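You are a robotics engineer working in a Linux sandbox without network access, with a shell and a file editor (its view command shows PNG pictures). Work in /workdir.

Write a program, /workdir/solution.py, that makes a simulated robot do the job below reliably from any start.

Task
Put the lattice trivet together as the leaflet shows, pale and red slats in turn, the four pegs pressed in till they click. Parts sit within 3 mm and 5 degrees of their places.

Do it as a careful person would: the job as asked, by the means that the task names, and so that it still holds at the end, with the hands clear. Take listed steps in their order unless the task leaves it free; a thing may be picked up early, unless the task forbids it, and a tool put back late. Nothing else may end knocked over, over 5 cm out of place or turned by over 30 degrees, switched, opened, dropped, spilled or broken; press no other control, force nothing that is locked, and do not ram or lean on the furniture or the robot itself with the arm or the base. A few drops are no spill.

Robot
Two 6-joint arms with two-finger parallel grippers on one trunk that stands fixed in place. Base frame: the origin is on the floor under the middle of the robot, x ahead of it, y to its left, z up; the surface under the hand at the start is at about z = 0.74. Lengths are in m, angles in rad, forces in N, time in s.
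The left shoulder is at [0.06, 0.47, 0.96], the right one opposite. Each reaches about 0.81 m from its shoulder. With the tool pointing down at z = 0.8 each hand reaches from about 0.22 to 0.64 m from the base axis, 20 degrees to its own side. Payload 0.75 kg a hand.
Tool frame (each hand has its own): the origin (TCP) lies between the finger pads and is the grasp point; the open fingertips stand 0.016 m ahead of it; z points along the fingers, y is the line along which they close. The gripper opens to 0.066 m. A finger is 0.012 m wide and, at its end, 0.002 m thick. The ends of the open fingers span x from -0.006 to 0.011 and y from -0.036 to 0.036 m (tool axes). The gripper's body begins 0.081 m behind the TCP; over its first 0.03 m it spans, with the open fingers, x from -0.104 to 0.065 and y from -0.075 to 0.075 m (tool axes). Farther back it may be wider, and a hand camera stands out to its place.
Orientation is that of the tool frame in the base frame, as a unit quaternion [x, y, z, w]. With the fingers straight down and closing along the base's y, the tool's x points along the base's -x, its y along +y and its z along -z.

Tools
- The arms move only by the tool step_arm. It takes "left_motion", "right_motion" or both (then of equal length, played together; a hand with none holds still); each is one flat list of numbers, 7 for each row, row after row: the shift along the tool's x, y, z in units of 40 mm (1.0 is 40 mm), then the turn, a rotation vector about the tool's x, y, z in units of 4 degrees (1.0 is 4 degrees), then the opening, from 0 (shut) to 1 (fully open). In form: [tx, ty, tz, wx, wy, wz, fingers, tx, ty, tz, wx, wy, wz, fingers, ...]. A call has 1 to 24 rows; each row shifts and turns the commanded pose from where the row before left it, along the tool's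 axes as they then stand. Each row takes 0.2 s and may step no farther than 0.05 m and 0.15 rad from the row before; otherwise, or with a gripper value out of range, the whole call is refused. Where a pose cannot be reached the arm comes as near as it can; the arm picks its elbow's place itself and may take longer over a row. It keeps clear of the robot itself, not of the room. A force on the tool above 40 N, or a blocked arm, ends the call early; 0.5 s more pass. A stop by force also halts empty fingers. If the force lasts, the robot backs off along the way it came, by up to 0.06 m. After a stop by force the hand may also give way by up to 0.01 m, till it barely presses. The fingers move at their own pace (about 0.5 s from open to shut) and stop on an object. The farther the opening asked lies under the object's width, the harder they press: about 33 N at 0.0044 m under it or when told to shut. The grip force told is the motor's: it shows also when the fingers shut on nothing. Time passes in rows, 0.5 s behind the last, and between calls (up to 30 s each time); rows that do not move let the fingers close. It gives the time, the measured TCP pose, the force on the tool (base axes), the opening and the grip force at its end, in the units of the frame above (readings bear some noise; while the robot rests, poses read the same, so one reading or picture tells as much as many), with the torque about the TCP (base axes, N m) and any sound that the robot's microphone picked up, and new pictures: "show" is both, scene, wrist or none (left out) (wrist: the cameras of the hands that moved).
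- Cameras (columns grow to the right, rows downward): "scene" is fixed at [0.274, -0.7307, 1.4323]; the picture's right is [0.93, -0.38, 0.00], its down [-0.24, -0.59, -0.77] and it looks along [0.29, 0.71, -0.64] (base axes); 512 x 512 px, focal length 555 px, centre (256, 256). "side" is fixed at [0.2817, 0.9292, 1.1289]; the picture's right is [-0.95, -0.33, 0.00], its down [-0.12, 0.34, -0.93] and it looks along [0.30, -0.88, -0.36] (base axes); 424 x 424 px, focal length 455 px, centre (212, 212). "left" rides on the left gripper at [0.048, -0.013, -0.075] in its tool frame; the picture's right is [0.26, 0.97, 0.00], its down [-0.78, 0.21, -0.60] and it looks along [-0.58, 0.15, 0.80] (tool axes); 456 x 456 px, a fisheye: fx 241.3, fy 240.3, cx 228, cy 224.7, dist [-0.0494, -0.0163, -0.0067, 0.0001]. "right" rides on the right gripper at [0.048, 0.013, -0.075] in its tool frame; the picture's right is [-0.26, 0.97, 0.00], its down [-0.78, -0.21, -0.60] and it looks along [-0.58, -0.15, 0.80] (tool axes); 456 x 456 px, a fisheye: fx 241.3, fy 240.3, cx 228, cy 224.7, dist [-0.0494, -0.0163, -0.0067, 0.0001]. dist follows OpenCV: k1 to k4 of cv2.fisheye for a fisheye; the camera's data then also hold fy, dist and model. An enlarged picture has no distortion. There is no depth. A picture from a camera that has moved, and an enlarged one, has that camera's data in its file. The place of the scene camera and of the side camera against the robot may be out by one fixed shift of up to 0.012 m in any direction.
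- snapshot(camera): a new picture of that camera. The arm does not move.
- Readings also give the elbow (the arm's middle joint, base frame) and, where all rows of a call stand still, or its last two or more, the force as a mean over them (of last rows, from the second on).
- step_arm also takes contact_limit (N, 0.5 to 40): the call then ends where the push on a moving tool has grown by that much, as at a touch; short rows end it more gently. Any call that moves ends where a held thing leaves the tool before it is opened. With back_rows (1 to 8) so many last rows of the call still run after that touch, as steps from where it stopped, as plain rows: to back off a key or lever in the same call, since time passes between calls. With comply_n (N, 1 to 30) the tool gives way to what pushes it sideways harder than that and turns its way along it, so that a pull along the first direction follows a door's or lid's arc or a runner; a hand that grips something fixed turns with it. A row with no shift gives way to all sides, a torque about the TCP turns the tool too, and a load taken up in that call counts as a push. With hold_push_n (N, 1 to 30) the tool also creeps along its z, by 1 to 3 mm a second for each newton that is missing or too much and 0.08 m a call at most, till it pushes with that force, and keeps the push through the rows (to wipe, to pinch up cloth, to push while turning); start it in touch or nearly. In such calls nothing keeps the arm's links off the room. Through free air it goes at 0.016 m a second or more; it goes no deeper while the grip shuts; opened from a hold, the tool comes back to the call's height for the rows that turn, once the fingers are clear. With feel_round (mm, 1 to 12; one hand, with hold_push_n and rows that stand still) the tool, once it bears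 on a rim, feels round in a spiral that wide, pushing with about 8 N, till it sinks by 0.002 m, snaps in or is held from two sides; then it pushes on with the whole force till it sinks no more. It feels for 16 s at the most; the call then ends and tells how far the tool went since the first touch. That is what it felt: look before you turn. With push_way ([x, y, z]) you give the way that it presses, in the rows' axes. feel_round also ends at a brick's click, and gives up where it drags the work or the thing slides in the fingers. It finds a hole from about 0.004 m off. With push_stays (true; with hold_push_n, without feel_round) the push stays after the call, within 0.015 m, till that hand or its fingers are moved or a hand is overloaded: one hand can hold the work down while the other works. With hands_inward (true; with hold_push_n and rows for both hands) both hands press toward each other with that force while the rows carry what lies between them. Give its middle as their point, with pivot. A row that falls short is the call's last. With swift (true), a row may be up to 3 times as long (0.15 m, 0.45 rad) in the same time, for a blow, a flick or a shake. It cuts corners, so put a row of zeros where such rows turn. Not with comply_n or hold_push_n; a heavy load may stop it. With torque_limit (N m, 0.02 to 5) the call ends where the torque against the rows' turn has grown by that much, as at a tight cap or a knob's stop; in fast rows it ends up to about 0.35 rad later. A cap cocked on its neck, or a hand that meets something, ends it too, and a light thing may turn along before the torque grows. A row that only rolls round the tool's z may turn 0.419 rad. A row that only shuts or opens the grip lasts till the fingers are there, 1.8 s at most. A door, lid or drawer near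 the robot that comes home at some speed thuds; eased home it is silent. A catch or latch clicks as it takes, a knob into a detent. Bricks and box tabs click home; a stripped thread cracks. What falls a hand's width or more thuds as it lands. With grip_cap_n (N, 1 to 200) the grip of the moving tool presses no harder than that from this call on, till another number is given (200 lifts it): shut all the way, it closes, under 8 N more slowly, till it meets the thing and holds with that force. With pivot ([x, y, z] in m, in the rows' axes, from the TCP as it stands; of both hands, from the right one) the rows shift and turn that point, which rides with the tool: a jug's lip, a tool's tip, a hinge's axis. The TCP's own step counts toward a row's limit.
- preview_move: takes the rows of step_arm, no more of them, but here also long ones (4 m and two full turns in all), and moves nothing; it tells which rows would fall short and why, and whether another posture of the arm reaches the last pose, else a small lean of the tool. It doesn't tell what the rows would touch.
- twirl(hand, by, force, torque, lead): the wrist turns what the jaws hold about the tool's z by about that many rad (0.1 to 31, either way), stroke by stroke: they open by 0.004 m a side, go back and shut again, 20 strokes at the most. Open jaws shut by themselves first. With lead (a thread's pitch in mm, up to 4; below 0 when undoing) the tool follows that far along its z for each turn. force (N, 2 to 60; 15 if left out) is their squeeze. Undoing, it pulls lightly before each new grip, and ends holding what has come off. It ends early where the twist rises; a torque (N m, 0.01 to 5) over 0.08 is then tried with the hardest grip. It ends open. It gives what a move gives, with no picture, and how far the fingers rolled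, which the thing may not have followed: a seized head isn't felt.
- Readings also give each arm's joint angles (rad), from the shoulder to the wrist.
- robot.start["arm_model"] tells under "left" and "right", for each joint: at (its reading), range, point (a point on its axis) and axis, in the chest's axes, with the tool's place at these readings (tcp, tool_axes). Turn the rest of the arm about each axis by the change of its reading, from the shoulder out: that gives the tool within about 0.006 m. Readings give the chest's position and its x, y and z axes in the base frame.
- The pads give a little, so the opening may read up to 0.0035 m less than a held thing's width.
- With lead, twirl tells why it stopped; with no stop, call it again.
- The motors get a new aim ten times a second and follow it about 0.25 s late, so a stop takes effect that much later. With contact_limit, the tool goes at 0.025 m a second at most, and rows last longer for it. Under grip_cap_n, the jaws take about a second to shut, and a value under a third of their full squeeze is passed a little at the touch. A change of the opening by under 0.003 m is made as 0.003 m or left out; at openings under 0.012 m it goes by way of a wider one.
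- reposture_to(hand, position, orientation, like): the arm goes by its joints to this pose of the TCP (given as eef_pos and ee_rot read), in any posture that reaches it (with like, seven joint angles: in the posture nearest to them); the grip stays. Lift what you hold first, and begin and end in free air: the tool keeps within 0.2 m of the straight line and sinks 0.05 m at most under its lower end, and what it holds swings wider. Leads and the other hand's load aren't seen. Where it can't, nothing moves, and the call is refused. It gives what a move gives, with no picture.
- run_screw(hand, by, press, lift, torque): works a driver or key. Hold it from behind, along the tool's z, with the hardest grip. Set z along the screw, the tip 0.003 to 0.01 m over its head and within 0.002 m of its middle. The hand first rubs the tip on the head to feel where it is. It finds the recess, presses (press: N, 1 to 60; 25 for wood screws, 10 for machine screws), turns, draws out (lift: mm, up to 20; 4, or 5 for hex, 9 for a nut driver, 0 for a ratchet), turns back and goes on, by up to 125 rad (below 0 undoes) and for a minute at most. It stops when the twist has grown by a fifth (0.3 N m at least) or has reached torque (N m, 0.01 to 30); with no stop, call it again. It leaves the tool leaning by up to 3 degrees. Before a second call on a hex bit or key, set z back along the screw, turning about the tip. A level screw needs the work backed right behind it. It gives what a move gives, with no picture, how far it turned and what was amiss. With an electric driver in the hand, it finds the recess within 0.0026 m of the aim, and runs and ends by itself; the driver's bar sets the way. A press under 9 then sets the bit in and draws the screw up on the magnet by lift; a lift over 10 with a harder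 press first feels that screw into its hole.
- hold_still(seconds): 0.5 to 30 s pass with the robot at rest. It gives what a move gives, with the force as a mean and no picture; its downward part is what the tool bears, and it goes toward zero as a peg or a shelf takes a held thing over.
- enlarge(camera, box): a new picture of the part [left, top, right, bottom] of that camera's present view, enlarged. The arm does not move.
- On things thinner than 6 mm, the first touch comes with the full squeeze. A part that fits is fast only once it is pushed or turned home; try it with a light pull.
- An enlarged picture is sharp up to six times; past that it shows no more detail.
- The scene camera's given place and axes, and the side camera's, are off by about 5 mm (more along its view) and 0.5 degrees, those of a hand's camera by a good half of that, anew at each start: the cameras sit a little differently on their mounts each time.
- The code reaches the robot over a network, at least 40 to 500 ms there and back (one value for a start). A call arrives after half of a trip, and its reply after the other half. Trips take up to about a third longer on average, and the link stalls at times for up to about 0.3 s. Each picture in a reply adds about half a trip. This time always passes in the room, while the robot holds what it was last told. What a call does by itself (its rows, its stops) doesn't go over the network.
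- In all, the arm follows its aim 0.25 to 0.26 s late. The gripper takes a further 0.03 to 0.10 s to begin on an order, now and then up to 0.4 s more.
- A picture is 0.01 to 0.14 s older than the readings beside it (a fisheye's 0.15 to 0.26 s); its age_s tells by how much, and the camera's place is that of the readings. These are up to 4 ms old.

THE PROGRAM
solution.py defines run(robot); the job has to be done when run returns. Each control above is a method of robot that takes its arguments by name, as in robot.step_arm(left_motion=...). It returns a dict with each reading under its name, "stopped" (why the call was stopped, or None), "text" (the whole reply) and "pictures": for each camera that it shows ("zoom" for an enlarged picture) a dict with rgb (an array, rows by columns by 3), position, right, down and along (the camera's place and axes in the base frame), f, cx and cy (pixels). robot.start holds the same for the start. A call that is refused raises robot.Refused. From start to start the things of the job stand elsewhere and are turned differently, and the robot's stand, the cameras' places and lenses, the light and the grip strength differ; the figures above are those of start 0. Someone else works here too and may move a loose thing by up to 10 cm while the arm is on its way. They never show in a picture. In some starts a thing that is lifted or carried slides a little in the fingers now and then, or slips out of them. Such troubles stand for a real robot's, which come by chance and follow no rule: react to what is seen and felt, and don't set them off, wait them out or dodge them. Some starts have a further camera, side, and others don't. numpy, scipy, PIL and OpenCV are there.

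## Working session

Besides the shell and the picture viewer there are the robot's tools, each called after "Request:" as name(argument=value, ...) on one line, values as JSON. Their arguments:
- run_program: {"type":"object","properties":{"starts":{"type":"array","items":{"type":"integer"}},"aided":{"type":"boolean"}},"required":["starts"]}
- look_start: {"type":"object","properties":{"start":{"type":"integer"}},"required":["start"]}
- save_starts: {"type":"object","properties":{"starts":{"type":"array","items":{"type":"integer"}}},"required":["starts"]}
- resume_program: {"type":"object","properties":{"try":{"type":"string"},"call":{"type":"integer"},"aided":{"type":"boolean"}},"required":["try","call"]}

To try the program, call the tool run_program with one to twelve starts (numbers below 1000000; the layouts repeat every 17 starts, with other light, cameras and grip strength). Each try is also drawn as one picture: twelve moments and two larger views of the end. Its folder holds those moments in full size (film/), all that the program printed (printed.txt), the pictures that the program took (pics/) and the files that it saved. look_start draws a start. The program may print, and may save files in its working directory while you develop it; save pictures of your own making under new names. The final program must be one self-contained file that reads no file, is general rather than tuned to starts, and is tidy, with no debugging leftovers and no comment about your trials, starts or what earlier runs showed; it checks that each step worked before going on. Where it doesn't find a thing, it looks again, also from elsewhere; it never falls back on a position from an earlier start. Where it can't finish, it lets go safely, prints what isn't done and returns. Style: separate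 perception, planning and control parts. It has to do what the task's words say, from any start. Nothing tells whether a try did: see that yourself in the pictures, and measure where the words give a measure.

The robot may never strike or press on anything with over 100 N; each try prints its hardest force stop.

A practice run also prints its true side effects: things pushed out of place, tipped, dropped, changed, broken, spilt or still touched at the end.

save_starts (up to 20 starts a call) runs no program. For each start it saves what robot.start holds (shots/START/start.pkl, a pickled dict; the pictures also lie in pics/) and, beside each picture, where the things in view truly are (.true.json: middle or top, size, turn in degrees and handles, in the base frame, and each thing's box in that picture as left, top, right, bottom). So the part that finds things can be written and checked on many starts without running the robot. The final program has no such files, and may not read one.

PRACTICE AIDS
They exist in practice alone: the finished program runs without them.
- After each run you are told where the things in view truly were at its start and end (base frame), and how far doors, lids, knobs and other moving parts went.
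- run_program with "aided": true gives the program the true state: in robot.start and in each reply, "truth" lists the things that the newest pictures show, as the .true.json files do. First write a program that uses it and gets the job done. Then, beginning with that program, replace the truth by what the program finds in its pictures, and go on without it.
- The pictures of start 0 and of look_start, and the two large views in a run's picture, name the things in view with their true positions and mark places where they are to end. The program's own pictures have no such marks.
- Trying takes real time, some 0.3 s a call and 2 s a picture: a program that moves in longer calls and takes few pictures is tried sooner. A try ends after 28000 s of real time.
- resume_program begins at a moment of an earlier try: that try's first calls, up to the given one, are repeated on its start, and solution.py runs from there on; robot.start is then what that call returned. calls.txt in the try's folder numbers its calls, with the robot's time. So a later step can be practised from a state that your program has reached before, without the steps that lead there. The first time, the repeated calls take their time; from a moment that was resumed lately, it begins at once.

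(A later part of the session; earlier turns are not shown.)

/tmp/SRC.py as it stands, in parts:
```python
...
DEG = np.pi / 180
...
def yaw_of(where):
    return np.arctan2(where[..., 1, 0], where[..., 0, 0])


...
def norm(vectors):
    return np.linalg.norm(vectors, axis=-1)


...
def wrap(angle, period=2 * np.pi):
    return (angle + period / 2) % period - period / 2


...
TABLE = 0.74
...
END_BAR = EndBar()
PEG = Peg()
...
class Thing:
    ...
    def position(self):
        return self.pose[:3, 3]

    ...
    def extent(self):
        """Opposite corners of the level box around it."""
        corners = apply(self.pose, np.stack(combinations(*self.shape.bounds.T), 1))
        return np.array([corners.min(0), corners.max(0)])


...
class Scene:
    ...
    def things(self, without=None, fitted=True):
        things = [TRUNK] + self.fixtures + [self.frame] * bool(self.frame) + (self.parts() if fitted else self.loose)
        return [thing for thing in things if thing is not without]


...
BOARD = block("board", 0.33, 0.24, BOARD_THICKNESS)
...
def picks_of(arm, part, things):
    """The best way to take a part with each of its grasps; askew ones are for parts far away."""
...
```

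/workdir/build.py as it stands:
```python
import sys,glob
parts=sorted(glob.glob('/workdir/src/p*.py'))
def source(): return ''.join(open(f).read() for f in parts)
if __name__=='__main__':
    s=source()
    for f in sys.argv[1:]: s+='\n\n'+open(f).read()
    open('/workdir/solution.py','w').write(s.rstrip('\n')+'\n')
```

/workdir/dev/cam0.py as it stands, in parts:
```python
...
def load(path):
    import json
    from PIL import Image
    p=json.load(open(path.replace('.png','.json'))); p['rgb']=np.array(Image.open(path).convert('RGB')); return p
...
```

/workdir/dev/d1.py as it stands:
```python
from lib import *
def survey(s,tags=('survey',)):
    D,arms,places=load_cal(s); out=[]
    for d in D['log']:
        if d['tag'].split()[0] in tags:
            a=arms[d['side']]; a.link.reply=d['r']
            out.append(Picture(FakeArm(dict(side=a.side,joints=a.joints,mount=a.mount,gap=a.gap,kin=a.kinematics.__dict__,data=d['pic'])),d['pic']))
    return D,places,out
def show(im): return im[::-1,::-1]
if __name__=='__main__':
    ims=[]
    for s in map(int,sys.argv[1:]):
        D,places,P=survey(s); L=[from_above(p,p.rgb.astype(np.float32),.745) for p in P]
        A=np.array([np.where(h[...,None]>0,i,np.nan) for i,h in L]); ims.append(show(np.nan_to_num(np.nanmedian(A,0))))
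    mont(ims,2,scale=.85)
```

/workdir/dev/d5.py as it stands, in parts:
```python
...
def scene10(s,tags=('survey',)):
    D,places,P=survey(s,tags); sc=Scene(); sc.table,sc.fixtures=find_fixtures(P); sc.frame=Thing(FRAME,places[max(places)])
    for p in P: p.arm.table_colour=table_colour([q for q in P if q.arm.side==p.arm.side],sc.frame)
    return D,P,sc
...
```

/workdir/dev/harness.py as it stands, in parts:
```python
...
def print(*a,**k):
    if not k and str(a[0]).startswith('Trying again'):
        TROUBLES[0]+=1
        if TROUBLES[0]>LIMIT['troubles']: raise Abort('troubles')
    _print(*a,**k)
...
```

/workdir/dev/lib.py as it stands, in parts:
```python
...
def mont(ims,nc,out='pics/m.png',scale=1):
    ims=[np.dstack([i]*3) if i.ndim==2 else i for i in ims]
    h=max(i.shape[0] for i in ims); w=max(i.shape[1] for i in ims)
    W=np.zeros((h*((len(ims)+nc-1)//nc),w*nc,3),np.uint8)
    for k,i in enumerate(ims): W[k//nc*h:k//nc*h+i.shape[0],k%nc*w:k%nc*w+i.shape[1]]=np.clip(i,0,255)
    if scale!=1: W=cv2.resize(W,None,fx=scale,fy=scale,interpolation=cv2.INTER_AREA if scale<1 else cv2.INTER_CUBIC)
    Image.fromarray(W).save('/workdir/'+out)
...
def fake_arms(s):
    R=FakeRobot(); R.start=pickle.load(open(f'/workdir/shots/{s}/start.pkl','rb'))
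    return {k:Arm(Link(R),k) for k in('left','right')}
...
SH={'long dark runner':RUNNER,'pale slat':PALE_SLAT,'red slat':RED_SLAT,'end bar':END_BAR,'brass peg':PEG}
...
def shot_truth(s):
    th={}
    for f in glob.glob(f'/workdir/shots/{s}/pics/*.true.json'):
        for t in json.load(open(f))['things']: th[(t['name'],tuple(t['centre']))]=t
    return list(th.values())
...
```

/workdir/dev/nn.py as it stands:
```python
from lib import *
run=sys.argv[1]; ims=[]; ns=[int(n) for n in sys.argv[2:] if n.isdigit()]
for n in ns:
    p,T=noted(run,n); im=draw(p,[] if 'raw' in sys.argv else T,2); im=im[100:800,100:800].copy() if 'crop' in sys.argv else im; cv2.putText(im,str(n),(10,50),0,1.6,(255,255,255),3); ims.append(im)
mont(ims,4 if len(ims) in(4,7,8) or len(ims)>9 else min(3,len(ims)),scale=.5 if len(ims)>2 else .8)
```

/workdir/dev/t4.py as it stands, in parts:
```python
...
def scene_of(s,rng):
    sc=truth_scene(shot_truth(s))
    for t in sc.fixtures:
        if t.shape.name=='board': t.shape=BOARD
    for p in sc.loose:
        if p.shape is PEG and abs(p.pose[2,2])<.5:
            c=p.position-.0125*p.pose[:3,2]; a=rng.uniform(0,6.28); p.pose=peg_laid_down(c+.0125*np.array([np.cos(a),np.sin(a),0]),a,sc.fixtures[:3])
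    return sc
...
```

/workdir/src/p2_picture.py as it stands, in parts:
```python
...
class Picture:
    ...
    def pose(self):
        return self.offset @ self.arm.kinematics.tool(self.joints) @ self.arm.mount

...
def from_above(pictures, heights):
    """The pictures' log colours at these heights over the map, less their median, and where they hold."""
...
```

```bash
cd /workdir; grep -v -E "reply|survey|search" runs/038_start12/notes.txt | awk '/PICK peg/{f=1} f' | cut -c1-170 | head -95
```

```text
#540  PICK peg left [542.8 399.7 750.4] 0.276 0.018 0.018 16.646
#544 [n111] pick peg 0.666 0.738 0.826 [ 47.2  13.3 -10.7   1.2   0.5  -0.1]
#546     ease [-1.1  0.3 -0.6] [ 0.9 -0.9  4.  -5.5 -2.5  6.4] [ 1  1 -1  1 -1 -1]
#547  close_on [-2.2  2.4  2.  -0.3 -0.  -0.7] None
#548  gap 0.017
#550 [n112] load 0.824 0.627 [ -1.  -17.4   1.7  -0.4   0.1  -0.9] 0.017
#551 [n113] closely 0.809 0.615 [  2.4 -18.2  -4.1  -0.3   0.2  -1.4]
#551  fit peg 10 0.119 left 59.312
#555 [n114] load 0.935 0.627 [-1.3  7.5  2.3  0.2 -0.2  0. ] 0.017
#556 [n115] closely 0.712 0.616 [ 0.9  5.9 -1.6  0.5 -0.1 -0.8]
#556 [n116] frame 0.668 0.470 [ 4.  -5.1  7.9  3.8 -1.5 -0.4]
#558     ease [ 0.1  0.6 -1.6] [ 0.   2.5 -1.2 -5.1 -1.6  2.1] [ 1  1 -1  1 -1 -1]
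#559     ease [-0.2  0.  -0.3] [ 0.2  2.  -1.9 -1.5  2.3 -2.9] [ 1  1 -1  1 -1 -1]
#561  hole 0.42437467 [-1.6  0.6  0. ]
#561 [n117] over left [0.87, 0.79] 0.611 [ 0.3  0.3 -0. ]
#561  hole 0.5870955 [0. 7. 0.]
#561 [n118] over right [0.7, 0.78] 0.366 [-0.2 -0.3 -1.1]
#561  aim [-2.3 -4.6  2.9] [-1.2 -1.7] [-2.  -4.6 -2.7]
#562     ease [ 1.8 -0.8  0.1] [-1.3  0.5 -4.  -0.2 -2.6 -0.4] [-1  1  1  1  1 -1]
#563     ease [ 0.5  0.2 -0.4] [-1.6 -0.1  2.8  4.6 -2.1 -4.7] [ 1  1  1  1  1 -1]
#565  hole 0.40990728 [-1.6  0.8  0. ]
#565 [n119] over left [0.84, 0.82] 0.611 [ 0.3  0.3 -0. ]
#565  hole 0.5724947 [-0.2  7.6  0. ]
#565 [n120] over right [0.78, 0.78] 0.359 [-0.2 -0.3 -0.6]
#565  aim [ 0.7 -0.   5.7] [0.1 0.2] [-1.9 -4.8 -2.5]
#566     ease [0.3 0.3 0.6] [-1.  -1.3 -0.4 -2.1  1.9  0.2] [ 1  1  1  1 -1 -1]
#567  bar [-0.1  0.1 -5.5] [-2.5  4.1  2.4]
#568  frame 0 [-0.5 -0.4  1.4] [-5.8  4.7  6. ]
#571  == checkpoint [10, 11, 12, 13] clock 1320 cpu 8
#575 [n121] frame 0.669 0.445 [ -6.   -0.6 -11.5  -3.2   0.7   0.6]
#575  press left 4.720
#577     ease [0.1 0.2 0.5] [-1.7 -0.7 -0.4  3.   2.  -6.2] [-1  1  1  1 -1 -1]
#578  touch [ 0.6 -1.6 11.6] [-0.4  1.2 -0.4]
#579  push 6 [2.  7.1 0.4] [ 1.3  1.4 11.2] [ 1.9 -3.  10.8]
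#580  push 9 [8.  4.8 0.4] [ 0.9  2.1 10. ] [ 1.2  0.5 11.9]
#581  push 12 [ 9.4 -7.1 -1.5] [-0.4  2.2  5.9] [ 0.5  2.5 12.3]
#582  push 15 [ 7.6 -4.8  0.2] [-0.   1.   2.2] [ 1.3  0.8 15.4]
#583  push 18 [ 3.6 -2.9 -3.8] [ 0.1 -0.3  1.8] [ 1.9 -1.3 25. ]
#591  align 0.625 0.685 [ 3.5  4.9  1.2 -0.4  0.4 -0. ]
#591  align 0.610 0.603 [ 5.1  7.6  2.8  0.1  0.9 -0.5]
#591 [n122] seat 10 0.759 0.556 [-2.2  0.3 -0.  -0.  -0.5  0.2]
#591 [n123] seat 10 0.759 0.556 [-2.2  0.3 -0.  -0.  -0.5  0.2]
#591 [n124] seat 8 0.667 0.642 [ 44.4  -0.1 -19.4   0.8  -0.5  -0.4]
#591 [n125] seat 8 0.667 0.642 [ 44.4  -0.1 -19.4   0.8  -0.5  -0.4]
#591  == checkpoint [11, 12, 13] clock 1363 cpu 12
#597  PICK peg left [376.8 353.  749.6] 1.260 0.018 0.018 28.042
#600 [n128] pick peg 0.894 0.829 0.824 [-0.6  4.2  0.2  0.3  0.2 -0.3]
#602     ease [0.9 0.5 0. ] [ 0.2  0.3 -2.8 -4.  -0.5  1.7] [ 1  1  1  1 -1 -1]
#603  close_on [ 1.9 -0.1  0.8  0.8 -0.7 -0.4] None
#604  gap 0.017
#606 [n129] load 0.927 0.615 [-0.9 -1.7  1.2 -0.3  0.  -0.6] 0.017
#607 [n130] closely 0.823 0.615 [-0.9 -0.6  1.2 -0.4  0.1 -0.8]
#607  fit peg 11 0.091 left 54.582
#610 [n131] load 0.876 0.614 [-2.5 -9.1  3.5 -0.2 -0.1  1.1] 0.017
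#611 [n132] closely 0.856 0.614 [-0.5 -3.5  0.8 -0.1  0.   0.2]
#611 [n133] frame 0.689 0.709 [ 7.7  7.9  3.1  0.4 -0.1 -0.1]
#614     ease [ 0.2  1.1 -0.1] [-1.6  0.5 -0.6 -3.   3.3  3.6] [ 1  1 -1  1 -1 -1]
#615     ease [-0.1  0.7 -0.6] [-0.3 -0.6  2.  -2.8 -1.5  0. ] [ 1  1 -1  1 -1 -1]
#617  hole 0.6371703 [-1.2  0.4  0. ]
#617 [n134] over left [0.86, 0.67] 0.615 [0.2 0.3 0. ]
#617  hole 0.63883126 [-0.4  1.8  0. ]
#617 [n135] over right [0.91, 0.91] 0.465 [-0.1 -0.1 -0.7]
#617  aim [ 0.  -0.8  4.4] [0.4 0.1] [ 0.1 -1.6 -1. ]
#618     ease [ 0.7 -0.4 -1.1] [ -0.4   0.6   2.4   2.7  -7.1 -10.9] [-1  1  1  1 -1 -1]
#619     ease [ 0.4  1.  -2. ] [-0.3 -0.6  3.8 -4.5 -7.3 -4.6] [-1  1 -1 -1  1  1]
#620     ease [-0.2  0.2 -0.9] [-0.4  2.5 -0.3  0.6  0.6  1.5] [ 1  1 -1  1  1  1]
#621  bar [-0.6 -1.3 -5.4] [-5.7  4.9  1.7]
#622  frame 0 [ 0.4 -1.4  4.4] [-4.8  3.1  6.7]
#624  frame 0.001 [ 0.4 -1.3  2.8] [ 7.5 -2.5 -1.2]
#627  == checkpoint [11, 12, 13] clock 1440 cpu 16
#632 [n136] frame 0.659 0.617 [-3.3 -4.2  0.3 -0.8  1.2  0.5]
#632  press left 0.310
#634     ease [-1.3  0.7 -1.7] [ 0.4  5.  -2.7  1.7  7.9 -2.2] [-1  1  1  1 -1  1]
#635  touch [ 0.6 -2.7 12. ] [-1.1  0.9  2.2]
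#636  push 6 [ 8.5 -2.4  1. ] [-0.5  1.5 10.6] [-0.3  0.   9.6]
#637  push 9 [ 8.5 -2.4  1. ] [-0.5  1.5 10.3] [ 2.8 -3.5 12. ]
#638  push 12 [ 0.7 -1.9  0.7] [-0.8  1.2  9.1] [ 2.5 -4.7 17. ]
#639  push 15 [ 4.7 -2.  -1.5] [-0.8  2.   4.7] [ 2.9 -4.2 12.5]
#640  push 18 [ 4.8 -2.   0.4] [-0.8  1.7  1.7] [ 0.7 -1.8 18.9]
#641  push 21 [2.9 0.1 0.3] [-0.9  0.6  1.2] [ 0.1 -1.1 22. ]
#649  align 0.642 0.633 [ 2.1  1.6  1.2 -0.2 -0.2 -0.6]
#649  align 0.545 0.372 [ 3.8  1.8 -2.5  0.6 -0.1 -1. ]
#649 [n137] seat 11 0.767 0.602 [ 0.3  2.6  0.2 -0.1 -0.4  1. ]
#649 [n138] seat 11 0.767 0.602 [ 0.3  2.6  0.2 -0.1 -0.4  1. ]
#649 [n139] seat 8 0.429 0.623 [12.6 -9.4 -1.  -0.4  0.3 -0.2]
#649 [n140] seat 8 0.429 0.623 [12.6 -9.4 -1.  -0.4  0.3 -0.2]
#649  == checkpoint [12, 13] clock 1486 cpu 20
#655  PICK peg left [717.1 307.1 760.2] 1.049 0.018 0.018 41.010
#658 [n143] pick peg 0.981 0.911 0.800 [ 6.2 -8.4 -1.6 -0.6  0.1 -0. ]
#660     ease [-0.2  0.4 -3. ] [-1.3  6.7 -6.1 11.3  3.  -6.2] [-1  1 -1  1  1 -1]
#661  close_on [-5.3  1.8 -0.2  1.4  0.6 -0.6] None
#662  gap 0.016
#664 [n144] load 0.931 0.468 [ -3.5 -14.9  -6.1  -0.5   0.    1.7] 0.016
#665 [n145] closely 0.835 0.453 [ -4.8 -18.   -8.4  -0.6   0.2   1.7]
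#665  handover 3.082 0.018
```

```bash
cd /workdir; grep -v -E "reply|survey|  ease|push|align|over |hole " runs/038_start12/notes.txt | awk '/^#665  handover/{f=1} f' | cut -c1-190 | head -75; grep -E "heard" runs/038_start12/notes.txt | head
```

```text
#582     reply ['heard: snap']
#640     reply ['heard: snap']
#712     reply ['heard: snap']
#792     reply ['heard: snap']
```

```bash
cd /workdir; grep -v -E "reply|survey|  ease|push|align|over |hole " runs/038_start12/notes.txt | awk '/^#665  /{f=1} f' | cut -c1-190 | head -75; grep -n "#665" runs/038_start12/notes.txt | cut -c1-100
```

```text
127:#665 [n145] closely 0.835 0.453 [ -4.8 -18.   -8.4  -0.6   0.2   1.7]
128:#665  handover 3.082 0.018
```

```bash
cd /workdir; tail -n +128 runs/038_start12/notes.txt | grep -v -E "reply|survey|  ease|push|align|\] over |hole " | cut -c1-190 | head -72
```

```text
#665  handover 3.082 0.018
#668 [n146] load 0.849 0.467 [ 1.3  5.5  2.5 -0.  -0.   0.3] 0.016
#669 [n147] closely 0.798 0.453 [0.5 1.2 0.8 0.  0.  0. ]
#672 [n148] offer 0.621 0.870 0.313 [-0.1  1.5 -0.3 -0.   1.3 -1.1]
#675  close_on [ 1.9  4.   4.6 -0.1 -0.4  0. ] None
#676  gap 0.017
#681 [n149] load 0.809 0.464 [ 13.3 -26.9  -2.7   2.   -0.1  -0.5] 0.016
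#682 [n150] closely 0.820 0.466 [ 26.  -18.3  -5.4   1.8   0.2  -0.4]
#682  fit peg 12 0.002 right 10.748
#685 [n151] load 0.860 0.427 [   0.7 -561.6    0.5    8.5    0.5   -5. ] 0.016
#686 [n152] closely 0.814 0.405 [-19.1 -13.7   3.6  -0.5  -0.2   1.4]
#686 [n153] frame 0.687 0.320 [-2.1  2.6 -0.6  0.1 -0.6 -0. ]
#691  aim [ 0.9 -0.3  6.2] [-0.  -1.3] [ 0.5 -0.7  1. ]
#693  bar [-0.2  0.8 -5.2] [1.5 0.4 2.9]
#694  frame 0 [ 0.4 -0.3  1.6] [-0.8 -1.8  9.2]
#697  == checkpoint [12, 13] clock 1593 cpu 29
#701 [n156] frame 0.725 0.422 [-1.3  4.7 -0.8 -0.2  0.2  0.3]
#701  press right 0.445
#704  touch [ 1.9  1.2 10.4] [1.2 1.7 2.8]
#720 [n157] seat 12 0.575 0.549 [ 3.2  0.1  0.9 -1.7 -2.1  4.9]
#720 [n158] seat 12 0.575 0.549 [ 3.2  0.1  0.9 -1.7 -2.1  4.9]
#720 [n159] seat 9 0.665 0.691 [  8.1 -13.   -2.3  -1.3  -0.3  -1.3]
#720 [n160] seat 9 0.665 0.691 [  8.1 -13.   -2.3  -1.3  -0.3  -1.3]
#720  == checkpoint [12, 13] clock 1634 cpu 32
#728 [n161] search [661.8 395.4 760. ] 0.045 [('peg', array([662., 396., 750.]), 77, 0.65, 0.6)]
#728 [n162] search [661.8 395.4 760. ] 0.045 [('peg', array([662., 396., 750.]), 77, 0.65, 0.6)]
#728  PICK peg left [662.3 396.4 749.9] 1.392 0.018 0.018 19.905
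#731 [n163] pick peg 0.768 0.652 0.815 [ -3.3 -11.7   0.7   0.6  -0.1   0.1]
#734  close_on [-3.9  3.1  2.7 -0.3  0.6 -1.3] None
#735  gap 0.016
#737 [n164] load 0.907 0.571 [ 0.  -5.5  8.2  0.2 -0.  -0.8] 0.016
#738 [n165] closely 0.938 0.558 [ -0.1 -21.3  11.5   0.2   0.2  -0.3]
#738  handover 3.027 0.018
#742 [n166] load 0.963 0.564 [-0.   4.2  1.7 -0.  -0.  -0.1] 0.016
#743 [n167] closely 0.913 0.557 [-0.   2.9 -2.8  0.1 -0.  -0.2]
#746 [n168] offer 0.823 0.962 0.345 [-0.7 -0.  -0.6 -0.1 -0.2 -0.3]
#749  close_on [-1.9  8.3 -1.1  0.4  1.2  0.7] None
#750  gap 0.016
#755 [n169] load 0.860 0.421 [ 2.  -4.6 -0.2  0.6 -0.  -0.5] 0.016
#756 [n170] closely 0.793 0.450 [-10.2  10.1   1.1  -0.4  -0.3   1.2]
#756  fit peg 13 0.002 right 6.328
#759 [n171] load 0.893 0.435 [ 2.4 -0.7 -0.2  0.2 -0.1 -0.2] 0.016
#760 [n172] closely 0.781 0.439 [ 2.6  0.6  0.1 -0.1  0.1  0.2]
#760 [n173] frame 0.676 0.504 [-0.  -0.9 -1.7 -0.6  0.4 -0. ]
#768  aim [-0.2  0.3  5.8] [0.7 0.6] [-0.6  0.1  0.5]
#773  bar [ 0.6  0.1 -5.5] [1.3 0.5 2.4]
#774  frame 0 [0.6 0.9 3.5] [-0.2 -1.4  5.9]
#776  frame 0.001 [0.9 1.  2.4] [5.7 4.9 0.7]
#779  == checkpoint [12, 13] clock 1766 cpu 45
#783 [n176] frame 0.710 0.422 [ 2.9  4.8 -0.5  0.  -0.1 -0.1]
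#783  press right 0.473
#786  touch [ 1.2  1.5 11.6] [-1.7 -0.9 -0.1]
#801 [n177] seat 13 0.796 0.299 [-0.5 -0.8 -0.3  0.1 -0.8 -0.3]
#801 [n178] seat 13 0.796 0.299 [-0.5 -0.8 -0.3  0.1 -0.8 -0.3]
#801 [n179] seat 9 0.537 0.617 [33.4 -5.6 -4.9 -1.6 -0.5 -1.4]
#801 [n180] seat 9 0.537 0.617 [33.4 -5.6 -4.9 -1.6 -0.5 -1.4]
#801  == checkpoint [12] clock 1808 cpu 48
#839  found []
#839  TROUBLE no peg can be gripped
#839  drags 0.000 0 False
#839  == checkpoint [12] clock 1875 cpu 52
#878  found [('peg', 334, 80, 796, 44, 0.44)]
#886 [n205] search [334.6  80.7 760. ] 0.045 []
#886 [n206] search [334.6  80.7 760. ] 0.045 []
#892 [n207] search [334.6  80.7 760. ] 0.045 []
#892 [n208] search [334.6  80.7 760. ] 0.045 []
#898 [n209] search [334.6  80.7 760. ] 0.045 []
#898 [n210] search [334.6  80.7 760. ] 0.045 []
#905 [n211] search [334.6  80.7 760. ] 0.045 []
#905 [n212] search [334.6  80.7 760. ] 0.045 []
#911 [n213] search [334.6  80.7 760. ] 0.045 []
#911 [n214] search [334.6  80.7 760. ] 0.045 []
```

```bash
cd /workdir/dev; python3 nn.py 038_start12 157 158 177 178 139 140 159 160 crop
```

```text
(no output)
```

View /workdir/pics/m.png

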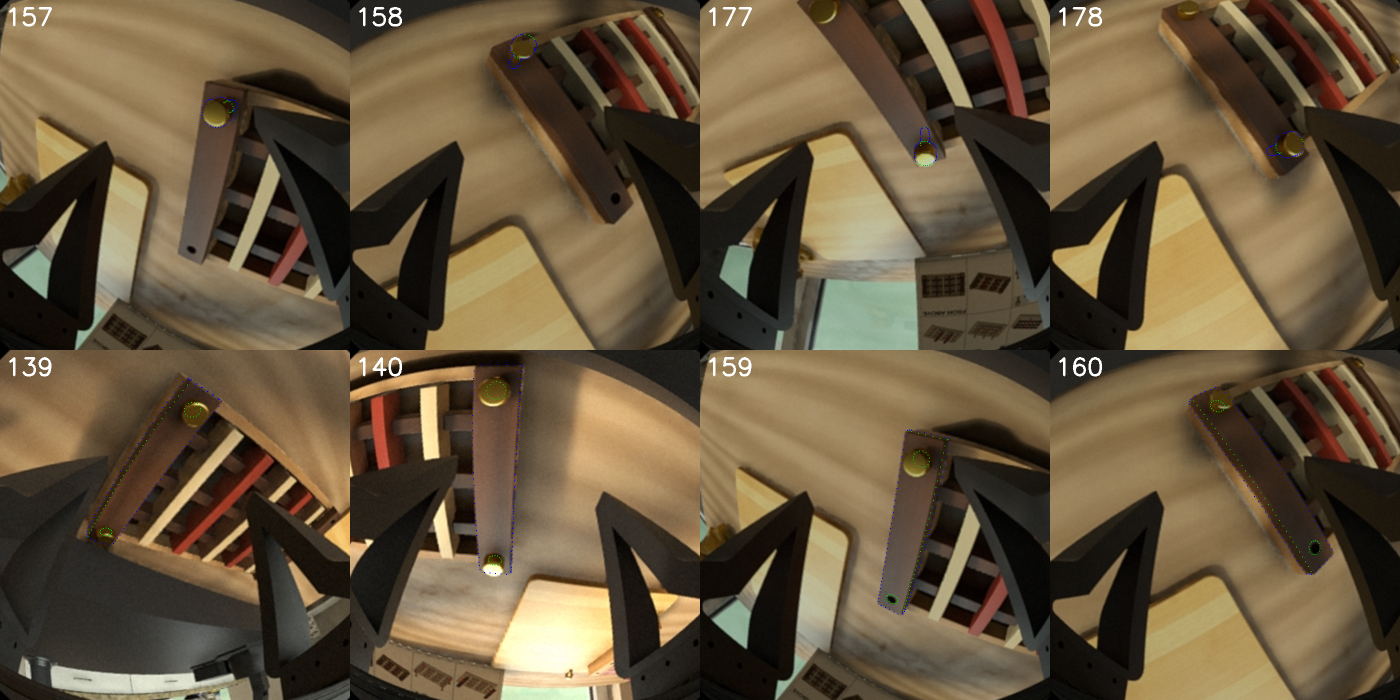

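```bash
cd /workdir/dev; cat t4.py truth.py; cat d5.py | head -40
```

```text
from lib import *
GROUPS=[[0,1,2],[3,4,5],[6,7],[8,9],[10,11,12,13]]
def scene_of(s,rng):
    sc=truth_scene(shot_truth(s))
    for t in sc.fixtures:
        if t.shape.name=='board': t.shape=BOARD
    for p in sc.loose:
        if p.shape is PEG and abs(p.pose[2,2])<.5:
            c=p.position-.0125*p.pose[:3,2]; a=rng.uniform(0,6.28); p.pose=peg_laid_down(c+.0125*np.array([np.cos(a),np.sin(a),0]),a,sc.fixtures[:3])
    return sc
if __name__=='__main__':
  for s in map(int,sys.argv[1:]):
    arms=list(fake_arms(s).values()); sc=scene_of(s,np.random.default_rng(s)); t=time.time()
    c,st=plan_drags(arms,sc.frame.pose,STEPS,room_map(sc.table,sc.fixtures+sc.loose))[0]
    sc.frame.pose=stroke_places(st[-1])[-1]; out=[]
    for g in GROUPS:
        g=list(g); n=0
        while g:
            n+=1
            try:
                if n>9: raise Trouble()
                k=plan_pick(arms,sc,g,[])
            except Trouble as e: out.append(f'!!{STEPS[g[0]][0].name}{[ (p.position*1000).round() for p in sc.loose if p.shape is STEPS[g[0]][0]]}'); sc.fitted.update({k:Thing(*STEPS[k]) for k in g}); break
            arm,part,width=k.arm,k.part,k.width; tool=part.pose@k.approach
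            txt=f"{part.shape.name[:3]}:{arm.side[0]}{np.arccos(-tool[2,2])/DEG:.0f}"+(f"r{np.arcsin(tool[2,1])/DEG:.0f}" if abs(tool[2,1])>.05 else '')+(f"k{(k.span-width)*1000:.0f}" if k.span>width+1e-4 else '')+('s' if width==.008 else '')+(f"[{k.cost:.1f}]" if k.cost>2 else '')
            sc.loose.remove(part); arm.load=k.load
            for j in range(4):
                arm.link.reply=dict(arm.link.reply,**{arm.side+'_finger_gap':width})
                c,step,pl=plan_fitting(arm,sc,g)
                if np.isfinite(c): txt+=f">{np.arccos(-(pl@inverse(arm.load.pose))[2,2])/DEG:.0f}"+(f"({c:.1f})" if c>1 else ''); g.remove(step); sc.fitted[step]=Thing(*STEPS[step]); break
                other=arms[arm is arms[0]]
                c,give,take,width=plan_handover(arm,other,arm.load,width,sc,fitting_costs(arms,sc,g))
                if give is None: w=plan_set_down(arm,sc)@arm.load.pose; sc.loose.append(Thing(part.shape,w)); txt+=f'D({w[0,3]:.2f},{w[1,3]:.2f})'; break
                txt+=f'H{width*1000:.0f}'; other.load=Thing(part.shape,inverse(take)); arm.load=None; arm=other
            arm.load=None; out.append(txt)
    print(s,' '.join(x for x in out if len(x)>11 or 'H' in x or x[0]=='p' and x[1]=='e'),round(time.time()-t,1),flush=True)
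SH={'long dark runner':RUNNER,'pale slat':PALE_SLAT,'red slat':RED_SLAT,'end bar':END_BAR,'brass peg':PEG}
def truth_scene(truth):
    sc=Scene(); xs=map_points(0)
    for t in truth:
        n=t['name']; c=np.array(t['centre']) if 'centre' in t else None
        if n=='trivet frame': sc.frame=Thing(FRAME,flat_pose(*c[:2],.765,t['yaw']*DEG))
        elif 'board' in n:
            w=flat_pose(*c[:2],.74,t['yaw']*DEG+np.pi/2); sc.fixtures.append(blk('board',w,(.33,.24,.01)))
            if 'runner' in n: sc.fixtures.append(blk('holder',w@shift([-.005,.098,.01]),(.2,.03,.028))); bx=c[0]; mid=c[1]-.297
            else: bx=c[0]; mid=c[1]+.297
        elif n in SH:
            sh=SH[n]; yaw=t['yaw']*DEG+(np.pi/2 if n=='end bar' else 0); w=flat_pose(*c,yaw)
            if sh is PEG: w=w@spin(Y,t['tilt']*DEG)@shift([0,0,.0125])
            elif t['tilt']>60: w=w@spin(X,t['tilt']*DEG)
            sc.loose.append(Thing(sh,w))
    names=[t['name'] for t in truth]
    if 'runner board' not in names:
        w=flat_pose(bx,mid+.297,.74,0); sc.fixtures+=[blk('board',w,(.33,.24,.01)),blk('holder',w@shift([-.005,.098,.01]),(.2,.03,.028))]
    if 'slat board' not in names: sc.fixtures.append(blk('board',flat_pose(bx,mid-.297,.74,0),(.33,.24,.01)))
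    sc.fixtures+=[blk('leaflet',flat_pose(bx+.265,mid,.74,0),(.193,.42,.265)),blk('cloth',flat_pose(.695,.567,.74,0),(.17,.175,.035)),blk('cloth',flat_pose(.675,-.545,.74,0),(.17,.17,.07))]
    sc.table=(xs[...,0]>bx-.33)&(np.abs(xs[...,1])<.62)
    return sc
def blk(n,w,size): return Thing(block(n,*size),w)
from d1 import *
VERBOSE[0]=False
WANT={RUNNER:3,RED_SLAT:2,END_BAR:2,PALE_SLAT:3,PEG:4}
def scene10(s,tags=('survey',)):
    D,places,P=survey(s,tags); sc=Scene(); sc.table,sc.fixtures=find_fixtures(P); sc.frame=Thing(FRAME,places[max(places)])
    for p in P: p.arm.table_colour=table_colour([q for q in P if q.arm.side==p.arm.side],sc.frame)
    return D,P,sc
def centre(f): return f.position-(.0125*f.pose[:3,2] if f.shape is PEG else 0)
def report(s,D,sc,F):
    T=list({(t['name'],tuple(t['centre'])):t for t in D['truth'] if t['name'] in SH}.values()); used=set(); out=[]
    for t in T:
        c=[f for f in F if f.shape is SH[t['name']] and norm(centre(f)-t['centre'])<.02]
        if not c: out.append(f"MISS {t['name']} {t['centre']} {t['tilt']}"); continue
        f=max(c,key=merit); used|={id(x) for x in c}; tilt=np.arccos(f.pose[2,2])/DEG
        if f.shape is END_BAR: tilt=min(tilt,180-tilt)
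        e=(centre(f)-t['centre'])*1000
        out.append(f"{f.shape.name[:3]}{f.score*100:.0f}/{f.match*100:.0f}"+(f" z{e[2]:.0f}" if abs(e[2])>2 else '')+(f" xy{norm(e[:2]):.0f}" if norm(e[:2])>9 else '')+(f" T{tilt:.0f}/{t['tilt']}" if abs(tilt-t['tilt'])>4 else ''))
    print(s,'; '.join(out)); print('     false',' '.join(f"{f.shape.name[:3]}{f.score*100:.0f}/{f.match*100:.0f}@{f.position[0]*100:.0f},{f.position[1]*100:.0f}" for f in sorted(F,key=merit)[::-1] if id(f) not in used and merit(f)>.12),flush=True)
if __name__=='__main__':
    for s in list(map(int,sys.argv[1:])) or S10:
        D,P,sc=scene10(s); t0=time.time(); F=find_parts(P,sc,KINDS); report(s,D,sc,F)
```

```bash
cd /workdir/dev; (python3 t4.py 0 1 2 3 4 5 6 7 8 > /tmp/a.txt 2>&1 & python3 t4.py 9 10 11 12 13 14 15 16 > /tmp/b.txt 2>&1; wait); cat /tmp/a.txt /tmp/b.txt | sed 's/array//g' | cut -c1-330
```

```text
/workdir/dev/t4.py:25: RuntimeWarning: invalid value encountered in arccos
  txt=f"{part.shape.name[:3]}:{arm.side[0]}{np.arccos(-tool[2,2])/DEG:.0f}"+(f"r{np.arcsin(tool[2,1])/DEG:.0f}" if abs(tool[2,1])>.05 else '')+(f"k{(k.span-width)*1000:.0f}" if k.span>width+1e-4 else '')+('s' if width==.008 else '')+(f"[{k.cost:.1f}]" if k.cost>2 else '')
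/workdir/dev/t4.py:30: RuntimeWarning: invalid value encountered in arccos
  if np.isfinite(c): txt+=f">{np.arccos(-(pl@inverse(arm.load.pose))[2,2])/DEG:.0f}"+(f"({c:.1f})" if c>1 else ''); g.remove(step); sc.fitted[step]=Thing(*STEPS[step]); break
0 run:lnan>nan !!pale slat[([ 727., -320.,  746.])] end:r48k30[4.5]>48 peg:l0>nan peg:l11sH18>36 peg:l23H18>6 !!peg[([734., 436., 750.])] 14.6
1 peg:l0>0 peg:l19>60 peg:l16r15H18>6 !!peg[([705., 389., 750.])] 12.4
2 peg:l19>60 peg:l6>6 peg:l23r-15H18>12 !!peg[([759., 479., 750.])] 8.1
3 red:r12H12>nan peg:l4>54 peg:l0>nan peg:l15r15H18>12 peg:l47k16[4.1]D(0.40,0.24) peg:l43>36 13.7
4 run:l20r16[6.3]H20H12>12 end:r30k17[5.7]>30(1.2) peg:l2>60 peg:l25>54 peg:l19>60 peg:l11H18>6 12.2
5 end:r30H12H28>6 peg:l19>60 peg:l19>60 peg:l0D(0.48,0.46) peg:l54>54 !!peg[([669., 381., 750.])] 8.8
6 run:l0H12>6 !!end bar[([ 718., -346.,  755.])] peg:l25>54 peg:l0>nan peg:l28k6s[2.9]H18>24 !!peg[([575., 377., 760.])] 7.5
7 run:l42>42(1.3) !!red slat[([ 573., -254.,  746.])] peg:l19>60 peg:l28r-15>54 peg:l41H18>6 peg:l59k26[6.0]H18>12 8.2
8 end:r42k30[7.4]>42 peg:l37>42 peg:l28r15>54 peg:l29H18>6 !!peg[([675., 481., 750.])] 8.6
9 !!end bar[([ 763., -334.,  755.])] peg:l25>54 peg:l0>0 peg:l28r15>54 !!peg[([763., 389., 750.])] 5.9
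/workdir/dev/t4.py:25: RuntimeWarning: invalid value encountered in arccos
  txt=f"{part.shape.name[:3]}:{arm.side[0]}{np.arccos(-tool[2,2])/DEG:.0f}"+(f"r{np.arcsin(tool[2,1])/DEG:.0f}" if abs(tool[2,1])>.05 else '')+(f"k{(k.span-width)*1000:.0f}" if k.span>width+1e-4 else '')+('s' if width==.008 else '')+(f"[{k.cost:.1f}]" if k.cost>2 else '')
10 peg:l25>54 peg:l19>60 peg:l1sH18>6 peg:l19r-15H18>6 18.1
11 pal:r6H12H12>24 !!end bar[([ 674., -401.,  756.])] peg:l19>60 peg:l34r-15>48 peg:l23H18>6 !!peg[([697., 397., 750.])] 13.5
12 end:r42k7[3.2]>42 peg:l19>60 peg:l19>60 peg:l57H18>6 peg:l24r-15[3.3]>60 9.0
13 peg:l22>36 peg:l11H18>6 peg:l17sH18>36 peg:l23s[2.9]H18>30 14.5
14 !!end bar[([ 708., -369.,  755.])] peg:l37>42 peg:l25>54 peg:l16r-15sH18>36 peg:l0D(0.48,0.46) peg:l54>54(1.3) 11.2
15 pal:r24H12>6 red:r36k7[2.1]>36 !!end bar[([ 761., -336.,  756.])] peg:l49>30 peg:l0>0 peg:l24r-15>60 !!peg[([736., 376., 760.])] 7.7
16 run:l0H12>6 end:r36[2.7]>36 peg:l19>60 peg:l19>60 peg:l30sH18>24 peg:l35k16[4.4]H8H18>54 11.1
```

```bash
cd /workdir/dev; cat > t7.py <<'E'
from t4 import *
for s in (6,9,11,14,15,0,8):
    arms=list(fake_arms(s).values()); sc=scene_of(s,np.random.default_rng(s)); sc.loose=[p for p in sc.loose if p.shape in(END_BAR,PEG)]
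    for p in sc.loose:
        if p.shape is END_BAR and p.position[0]>.66:
            arm=arms[int(p.position[1]<0)]; v=(p.position-arm.kinematics.shoulder)[:2]
            print(s,p.position,'R',norm(v).round(3),'ang',(wrap(yaw_of(p.pose)-np.arctan2(v[1],v[0]),np.pi)/DEG).round(),np.arccos(p.pose[2,2])/DEG,[len(picks_of(arm,p,T)) for T in (sc.things(without=p),[t for t in sc.things(without=p) if t.shape.name!='cloth'],[t for t in sc.things(without=p) if t.shape is BOARD],[])],[t.position for t in sc.fixtures if t.shape is BOARD][-1])
E
python3 t7.py
```

```text
6 [ 0.72 -0.35  0.76] R 0.67 ang 52.0 8.537736462515939e-07 [0, 20, 63, 103] [ 0.55 -0.3   0.74]
9 [ 0.76 -0.33  0.76] R 0.716 ang 11.0 1.2074182697257333e-06 [0, 4, 32, 34] [ 0.6  -0.3   0.74]
11 [ 0.67 -0.4   0.76] R 0.618 ang 65.0 0.0 [0, 91, 108, 119] [ 0.55 -0.35  0.74]
14 [ 0.71 -0.37  0.76] R 0.656 ang -70.0 0.0 [0, 3, 69, 119] [ 0.55 -0.35  0.74]
15 [ 0.76 -0.34  0.76] R 0.714 ang 31.0 0.0 [0, 6, 31, 46] [0.6  0.3  0.74]
8 [ 0.69 -0.3   0.76] R 0.652 ang -81.0 0.0 [5, 5, 59, 119] [ 0.55 -0.25  0.74]
```

```bash
cd /workdir/dev; python3 - <<'E'
from lib import *
ims=[]
for s in (9,14,11,6,2,8):
    d=pickle.load(open(f'/workdir/shots/{s}/start.pkl','rb'))
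    ims.append(d['pictures']['scene']['rgb'])
    print(s,[(t['name'],t['centre'],t.get('size')) for t in shot_truth(s) if t['name'] not in SH and 'frame' not in t['name']])
mont(ims,3)
E
```

```text
9 [('runner board', [0.6, 0.297, 0.759], [0.24, 0.33, 0.038])]
14 [('runner board', [0.55, 0.247, 0.759], [0.24, 0.33, 0.038])]
11 [('runner board', [0.55, 0.247, 0.759], [0.24, 0.33, 0.038])]
6 [('runner board', [0.55, 0.297, 0.759], [0.24, 0.33, 0.038])]
2 [('slat board', [0.533, -0.23, 0.745], [0.24, 0.33, 0.01])]
8 [('runner board', [0.55, 0.347, 0.759], [0.24, 0.33, 0.038])]
```

View /workdir/pics/m.png

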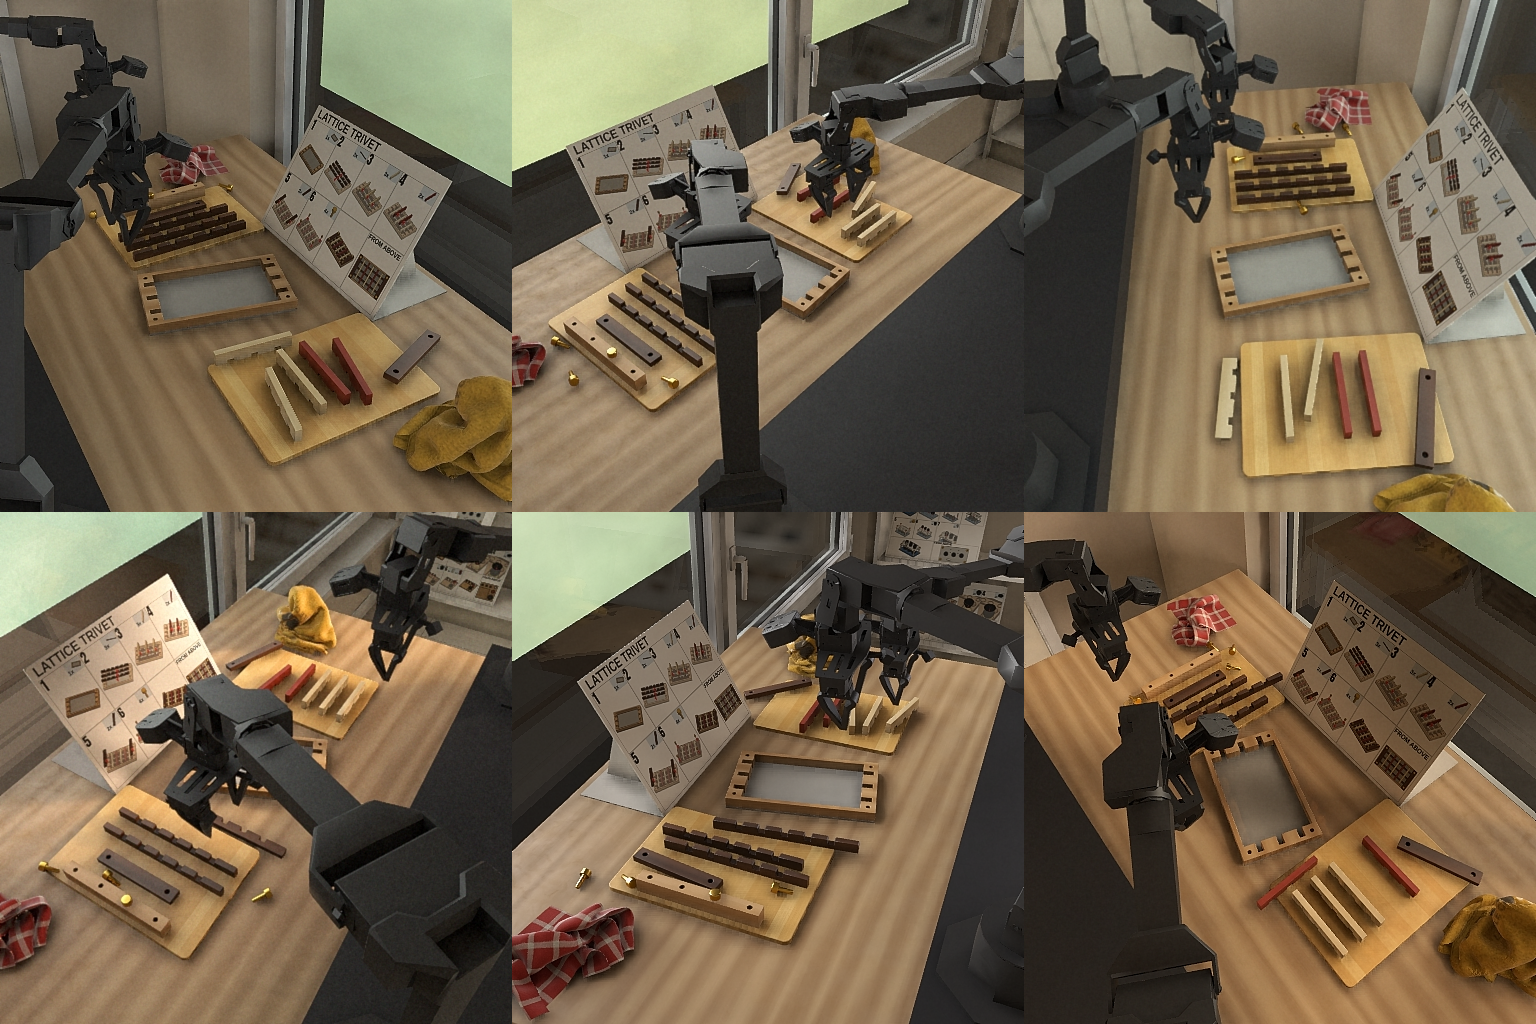

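```bash
cd /workdir/dev; cat > t7.py <<'E'
from t4 import *
for s in (9,11):
    arms=list(fake_arms(s).values()); sc=scene_of(s,np.random.default_rng(s)); sc.loose=[p for p in sc.loose if p.shape in(END_BAR,PEG)]
    for p in sc.loose:
        if p.shape is END_BAR and p.position[0]>.66:
            arm=arms[int(p.position[1]<0)]
            for t in sc.things(without=p): print(t.shape.name,t.extent.round(3).tolist(),len(picks_of(arm,p,[t])))
E
python3 t7.py
```

```text
robot's trunk [[0.118, -0.55, 0.74], [0.178, 0.55, 0.833]] 34
unexplored [[0.69, -0.35, 0.74], [0.99, 0.35, 1.02]] 4
board [[0.435, 0.177, 0.74], [0.765, 0.417, 0.75]] 34
holder [[0.495, 0.38, 0.75], [0.695, 0.41, 0.778]] 34
board [[0.435, -0.417, 0.74], [0.765, -0.177, 0.75]] 32
leaflet [[0.768, -0.21, 0.74], [0.962, 0.21, 1.005]] 34
cloth [[0.61, 0.479, 0.74], [0.78, 0.654, 0.775]] 34
cloth [[0.59, -0.63, 0.74], [0.76, -0.46, 0.81]] 34
frame [[0.387, -0.106, 0.74], [0.709, 0.13, 0.765]] 34
end bar [[0.515, 0.325, 0.75], [0.685, 0.353, 0.762]] 34
peg [[0.423, 0.425, 0.735], [0.463, 0.466, 0.76]] 34
peg [[0.561, 0.386, 0.751], [0.579, 0.404, 0.788]] 34
peg [[0.624, 0.42, 0.735], [0.65, 0.463, 0.76]] 34
peg [[0.752, 0.378, 0.735], [0.794, 0.416, 0.76]] 34
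robot's trunk [[0.118, -0.55, 0.74], [0.178, 0.55, 0.833]] 119
unexplored [[0.69, -0.35, 0.74], [0.99, 0.35, 1.02]] 117
board [[0.385, 0.127, 0.74], [0.715, 0.367, 0.75]] 119
holder [[0.445, 0.33, 0.75], [0.645, 0.36, 0.778]] 119
board [[0.385, -0.467, 0.74], [0.715, -0.227, 0.75]] 108
leaflet [[0.718, -0.26, 0.74], [0.912, 0.16, 1.005]] 119
cloth [[0.61, 0.479, 0.74], [0.78, 0.654, 0.775]] 119
cloth [[0.59, -0.63, 0.74], [0.76, -0.46, 0.81]] 62
frame [[0.336, -0.16, 0.74], [0.644, 0.044, 0.765]] 119
end bar [[0.448, 0.279, 0.75], [0.618, 0.309, 0.762]] 119
peg [[0.394, 0.285, 0.745], [0.434, 0.326, 0.77]] 119
peg [[0.523, 0.111, 0.735], [0.563, 0.129, 0.76]] 119
peg [[0.686, 0.385, 0.735], [0.729, 0.423, 0.76]] 119
peg [[0.558, 0.415, 0.735], [0.6, 0.439, 0.76]] 119
```

```bash
cd /workdir/dev; sed -i 's/sc=Scene(); xs=map_points(0)/sc=Scene(); sc.fixtures=[]; xs=map_points(0)/' truth.py; sed -i 's/np.arccos(-tool\[2,2\])/np.arccos(-tool[2,2].clip(-1,1))/; s/arm.load.pose))\[2,2\])/arm.load.pose))[2,2].clip(-1,1))/' t4.py;  (python3 t4.py 0 1 2 3 4 5 6 7 8 > /tmp/a.txt 2>&1 & python3 t4.py 9 10 11 12 13 14 15 16 > /tmp/b.txt 2>&1; wait); cat /tmp/a.txt /tmp/b.txt | sed 's/array//g' | cut -c1-330; python3 t7.py | tail -14 | awk '{print $1,$NF}' | tr '\n' ' '
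```

```text
0 !!pale slat[([ 727., -320.,  746.])] end:r36k7[2.9]>36 peg:l0>0 peg:l11sH18>36 peg:l23H18>6 !!peg[([734., 436., 750.])] 13.9
1 peg:l0>0 peg:l19>60 peg:l16r15H18>6 peg:l20k14s[4.6]H18>42 13.3
2 peg:l19>60 peg:l6>6 peg:l23r-15H18>12 !!peg[([759., 479., 750.])] 8.8
3 red:r12H12>0 peg:l4>54 peg:l0>0 peg:l15r15H18>12 peg:l47k26[4.1]D(0.40,0.24) peg:l43>36 11.4
4 run:l20r16[5.9]>12 end:r30k7[3.1]>30(1.0) peg:l2>60 peg:l25>54 peg:l19>60 peg:l11H18>6 8.0
5 peg:l19>60 peg:l19>60 peg:l19s[2.0]H18>42 peg:l0D(0.48,0.46) peg:l54>54 9.3
6 run:l0H12>6 end:r48k7[2.9]>48 peg:l25>54 peg:l0>0 peg:l28k6s[3.0]H18>18 peg:l17s[4.0]H18>48 8.7
7 run:l42>42(1.3) !!red slat[([ 573., -254.,  746.])] peg:l19>60 peg:l28r-15>54 peg:l41H18>6 !!peg[([747., 296., 750.])] 5.9
8 end:r36k30[4.3]>36 peg:l37>42 peg:l28r15>54 peg:l29H18>6 !!peg[([675., 481., 750.])] 7.5
9 peg:l25>54 peg:l0>0 peg:l24r15>60(1.2) !!peg[([763., 389., 750.])] 5.0
10 peg:l25>54 peg:l19>60 peg:l1sH18>6 peg:l19r-15H18>6 17.4
11 pal:r6H12H12>24 end:r36k17[3.4]>36 peg:l19>60 peg:l34r-15>48 peg:l31>48 peg:l23H18>6 13.4
12 end:r36k7[2.5]>36 peg:l19>60 peg:l19>60 peg:l35H18>6 peg:l19r15H18>6 10.7
13 peg:l22>36 peg:l11H18>6 peg:l17sH18>36 peg:l19r-15k7[2.4]H18>6 13.7
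14 end:r36k17[3.7]>36 peg:l37>42 peg:l25>54 peg:l15r-15sH18>6 peg:l0D(0.48,0.46) peg:l48>48 10.5
15 pal:r24H12>6 red:r30k7[2.0]>30 end:r42k7[2.8]>42 peg:l49>30 peg:l0>0 peg:l24r-15>60 peg:l41k16[3.7]H18>6 8.0
16 run:l0H12>6 end:r36k7[2.5]>36 peg:l19>60 peg:l37>42 peg:l19>60 peg:l30sH18>24 7.2
peg 34 robot's 119 board 119 holder 119 board 108 leaflet 119 cloth 119 cloth 62 frame 119 end 119 peg 119 peg 119 peg 119 peg 119 
```

```bash
cd /workdir/dev; python3 - <<'E'
from t4 import *
ims=[]
for s in (0,7):
    d=pickle.load(open(f'/workdir/shots/{s}/start.pkl','rb'))
    ims.append(cv2.resize(d['pictures']['scene']['rgb'],None,fx=1.5,fy=1.5))
    print(s,[(t['name'],t['centre'],t['yaw'],t['tilt']) for t in shot_truth(s) if 'slat' in t['name'] or 'end' in t['name'] or 'board' in t['name']])
from d5 import scene10
for s in (0,7):
    D,P,sc=scene10(s); col,h=from_above(P,TABLE+.01); im=np.clip(np.exp(col)*130,0,255)[::-1,::-1][40:340,350:650]; ims.append(cv2.resize(im,None,fx=2.56,fy=2.56,interpolation=cv2.INTER_CUBIC))
mont(ims,2)
E
```

```text
0 [('pale slat', [0.409, -0.301, 0.763], -88.0, 0), ('red slat', [0.547, -0.296, 0.763], -88.0, 0), ('pale slat', [0.727, -0.32, 0.746], -90.0, 90), ('red slat', [0.61, -0.308, 0.763], 91.0, 0), ('pale slat', [0.501, -0.298, 0.763], -88.0, 0), ('end bar', [0.55, 0.339, 0.756], -90.0, 0), ('end bar', [0.654, -0.292, 0.756], 2.0, 0), ('runner board', [0.55, 0.297, 0.759], -90.0, 0)]
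7 [('pale slat', [0.677, -0.439, 0.763], -24.0, 0), ('red slat', [0.533, -0.391, 0.763], -88.0, 0), ('pale slat', [0.378, -0.28, 0.763], -172.0, 0), ('red slat', [0.573, -0.254, 0.746], 0.0, 90), ('pale slat', [0.487, -0.392, 0.763], -88.0, 0), ('end bar', [0.55, 0.239, 0.756], -90.0, 0), ('end bar', [0.701, -0.356, 0.755], -92.0, 6), ('runner board', [0.55, 0.197, 0.759], -90.0, 0)]
```

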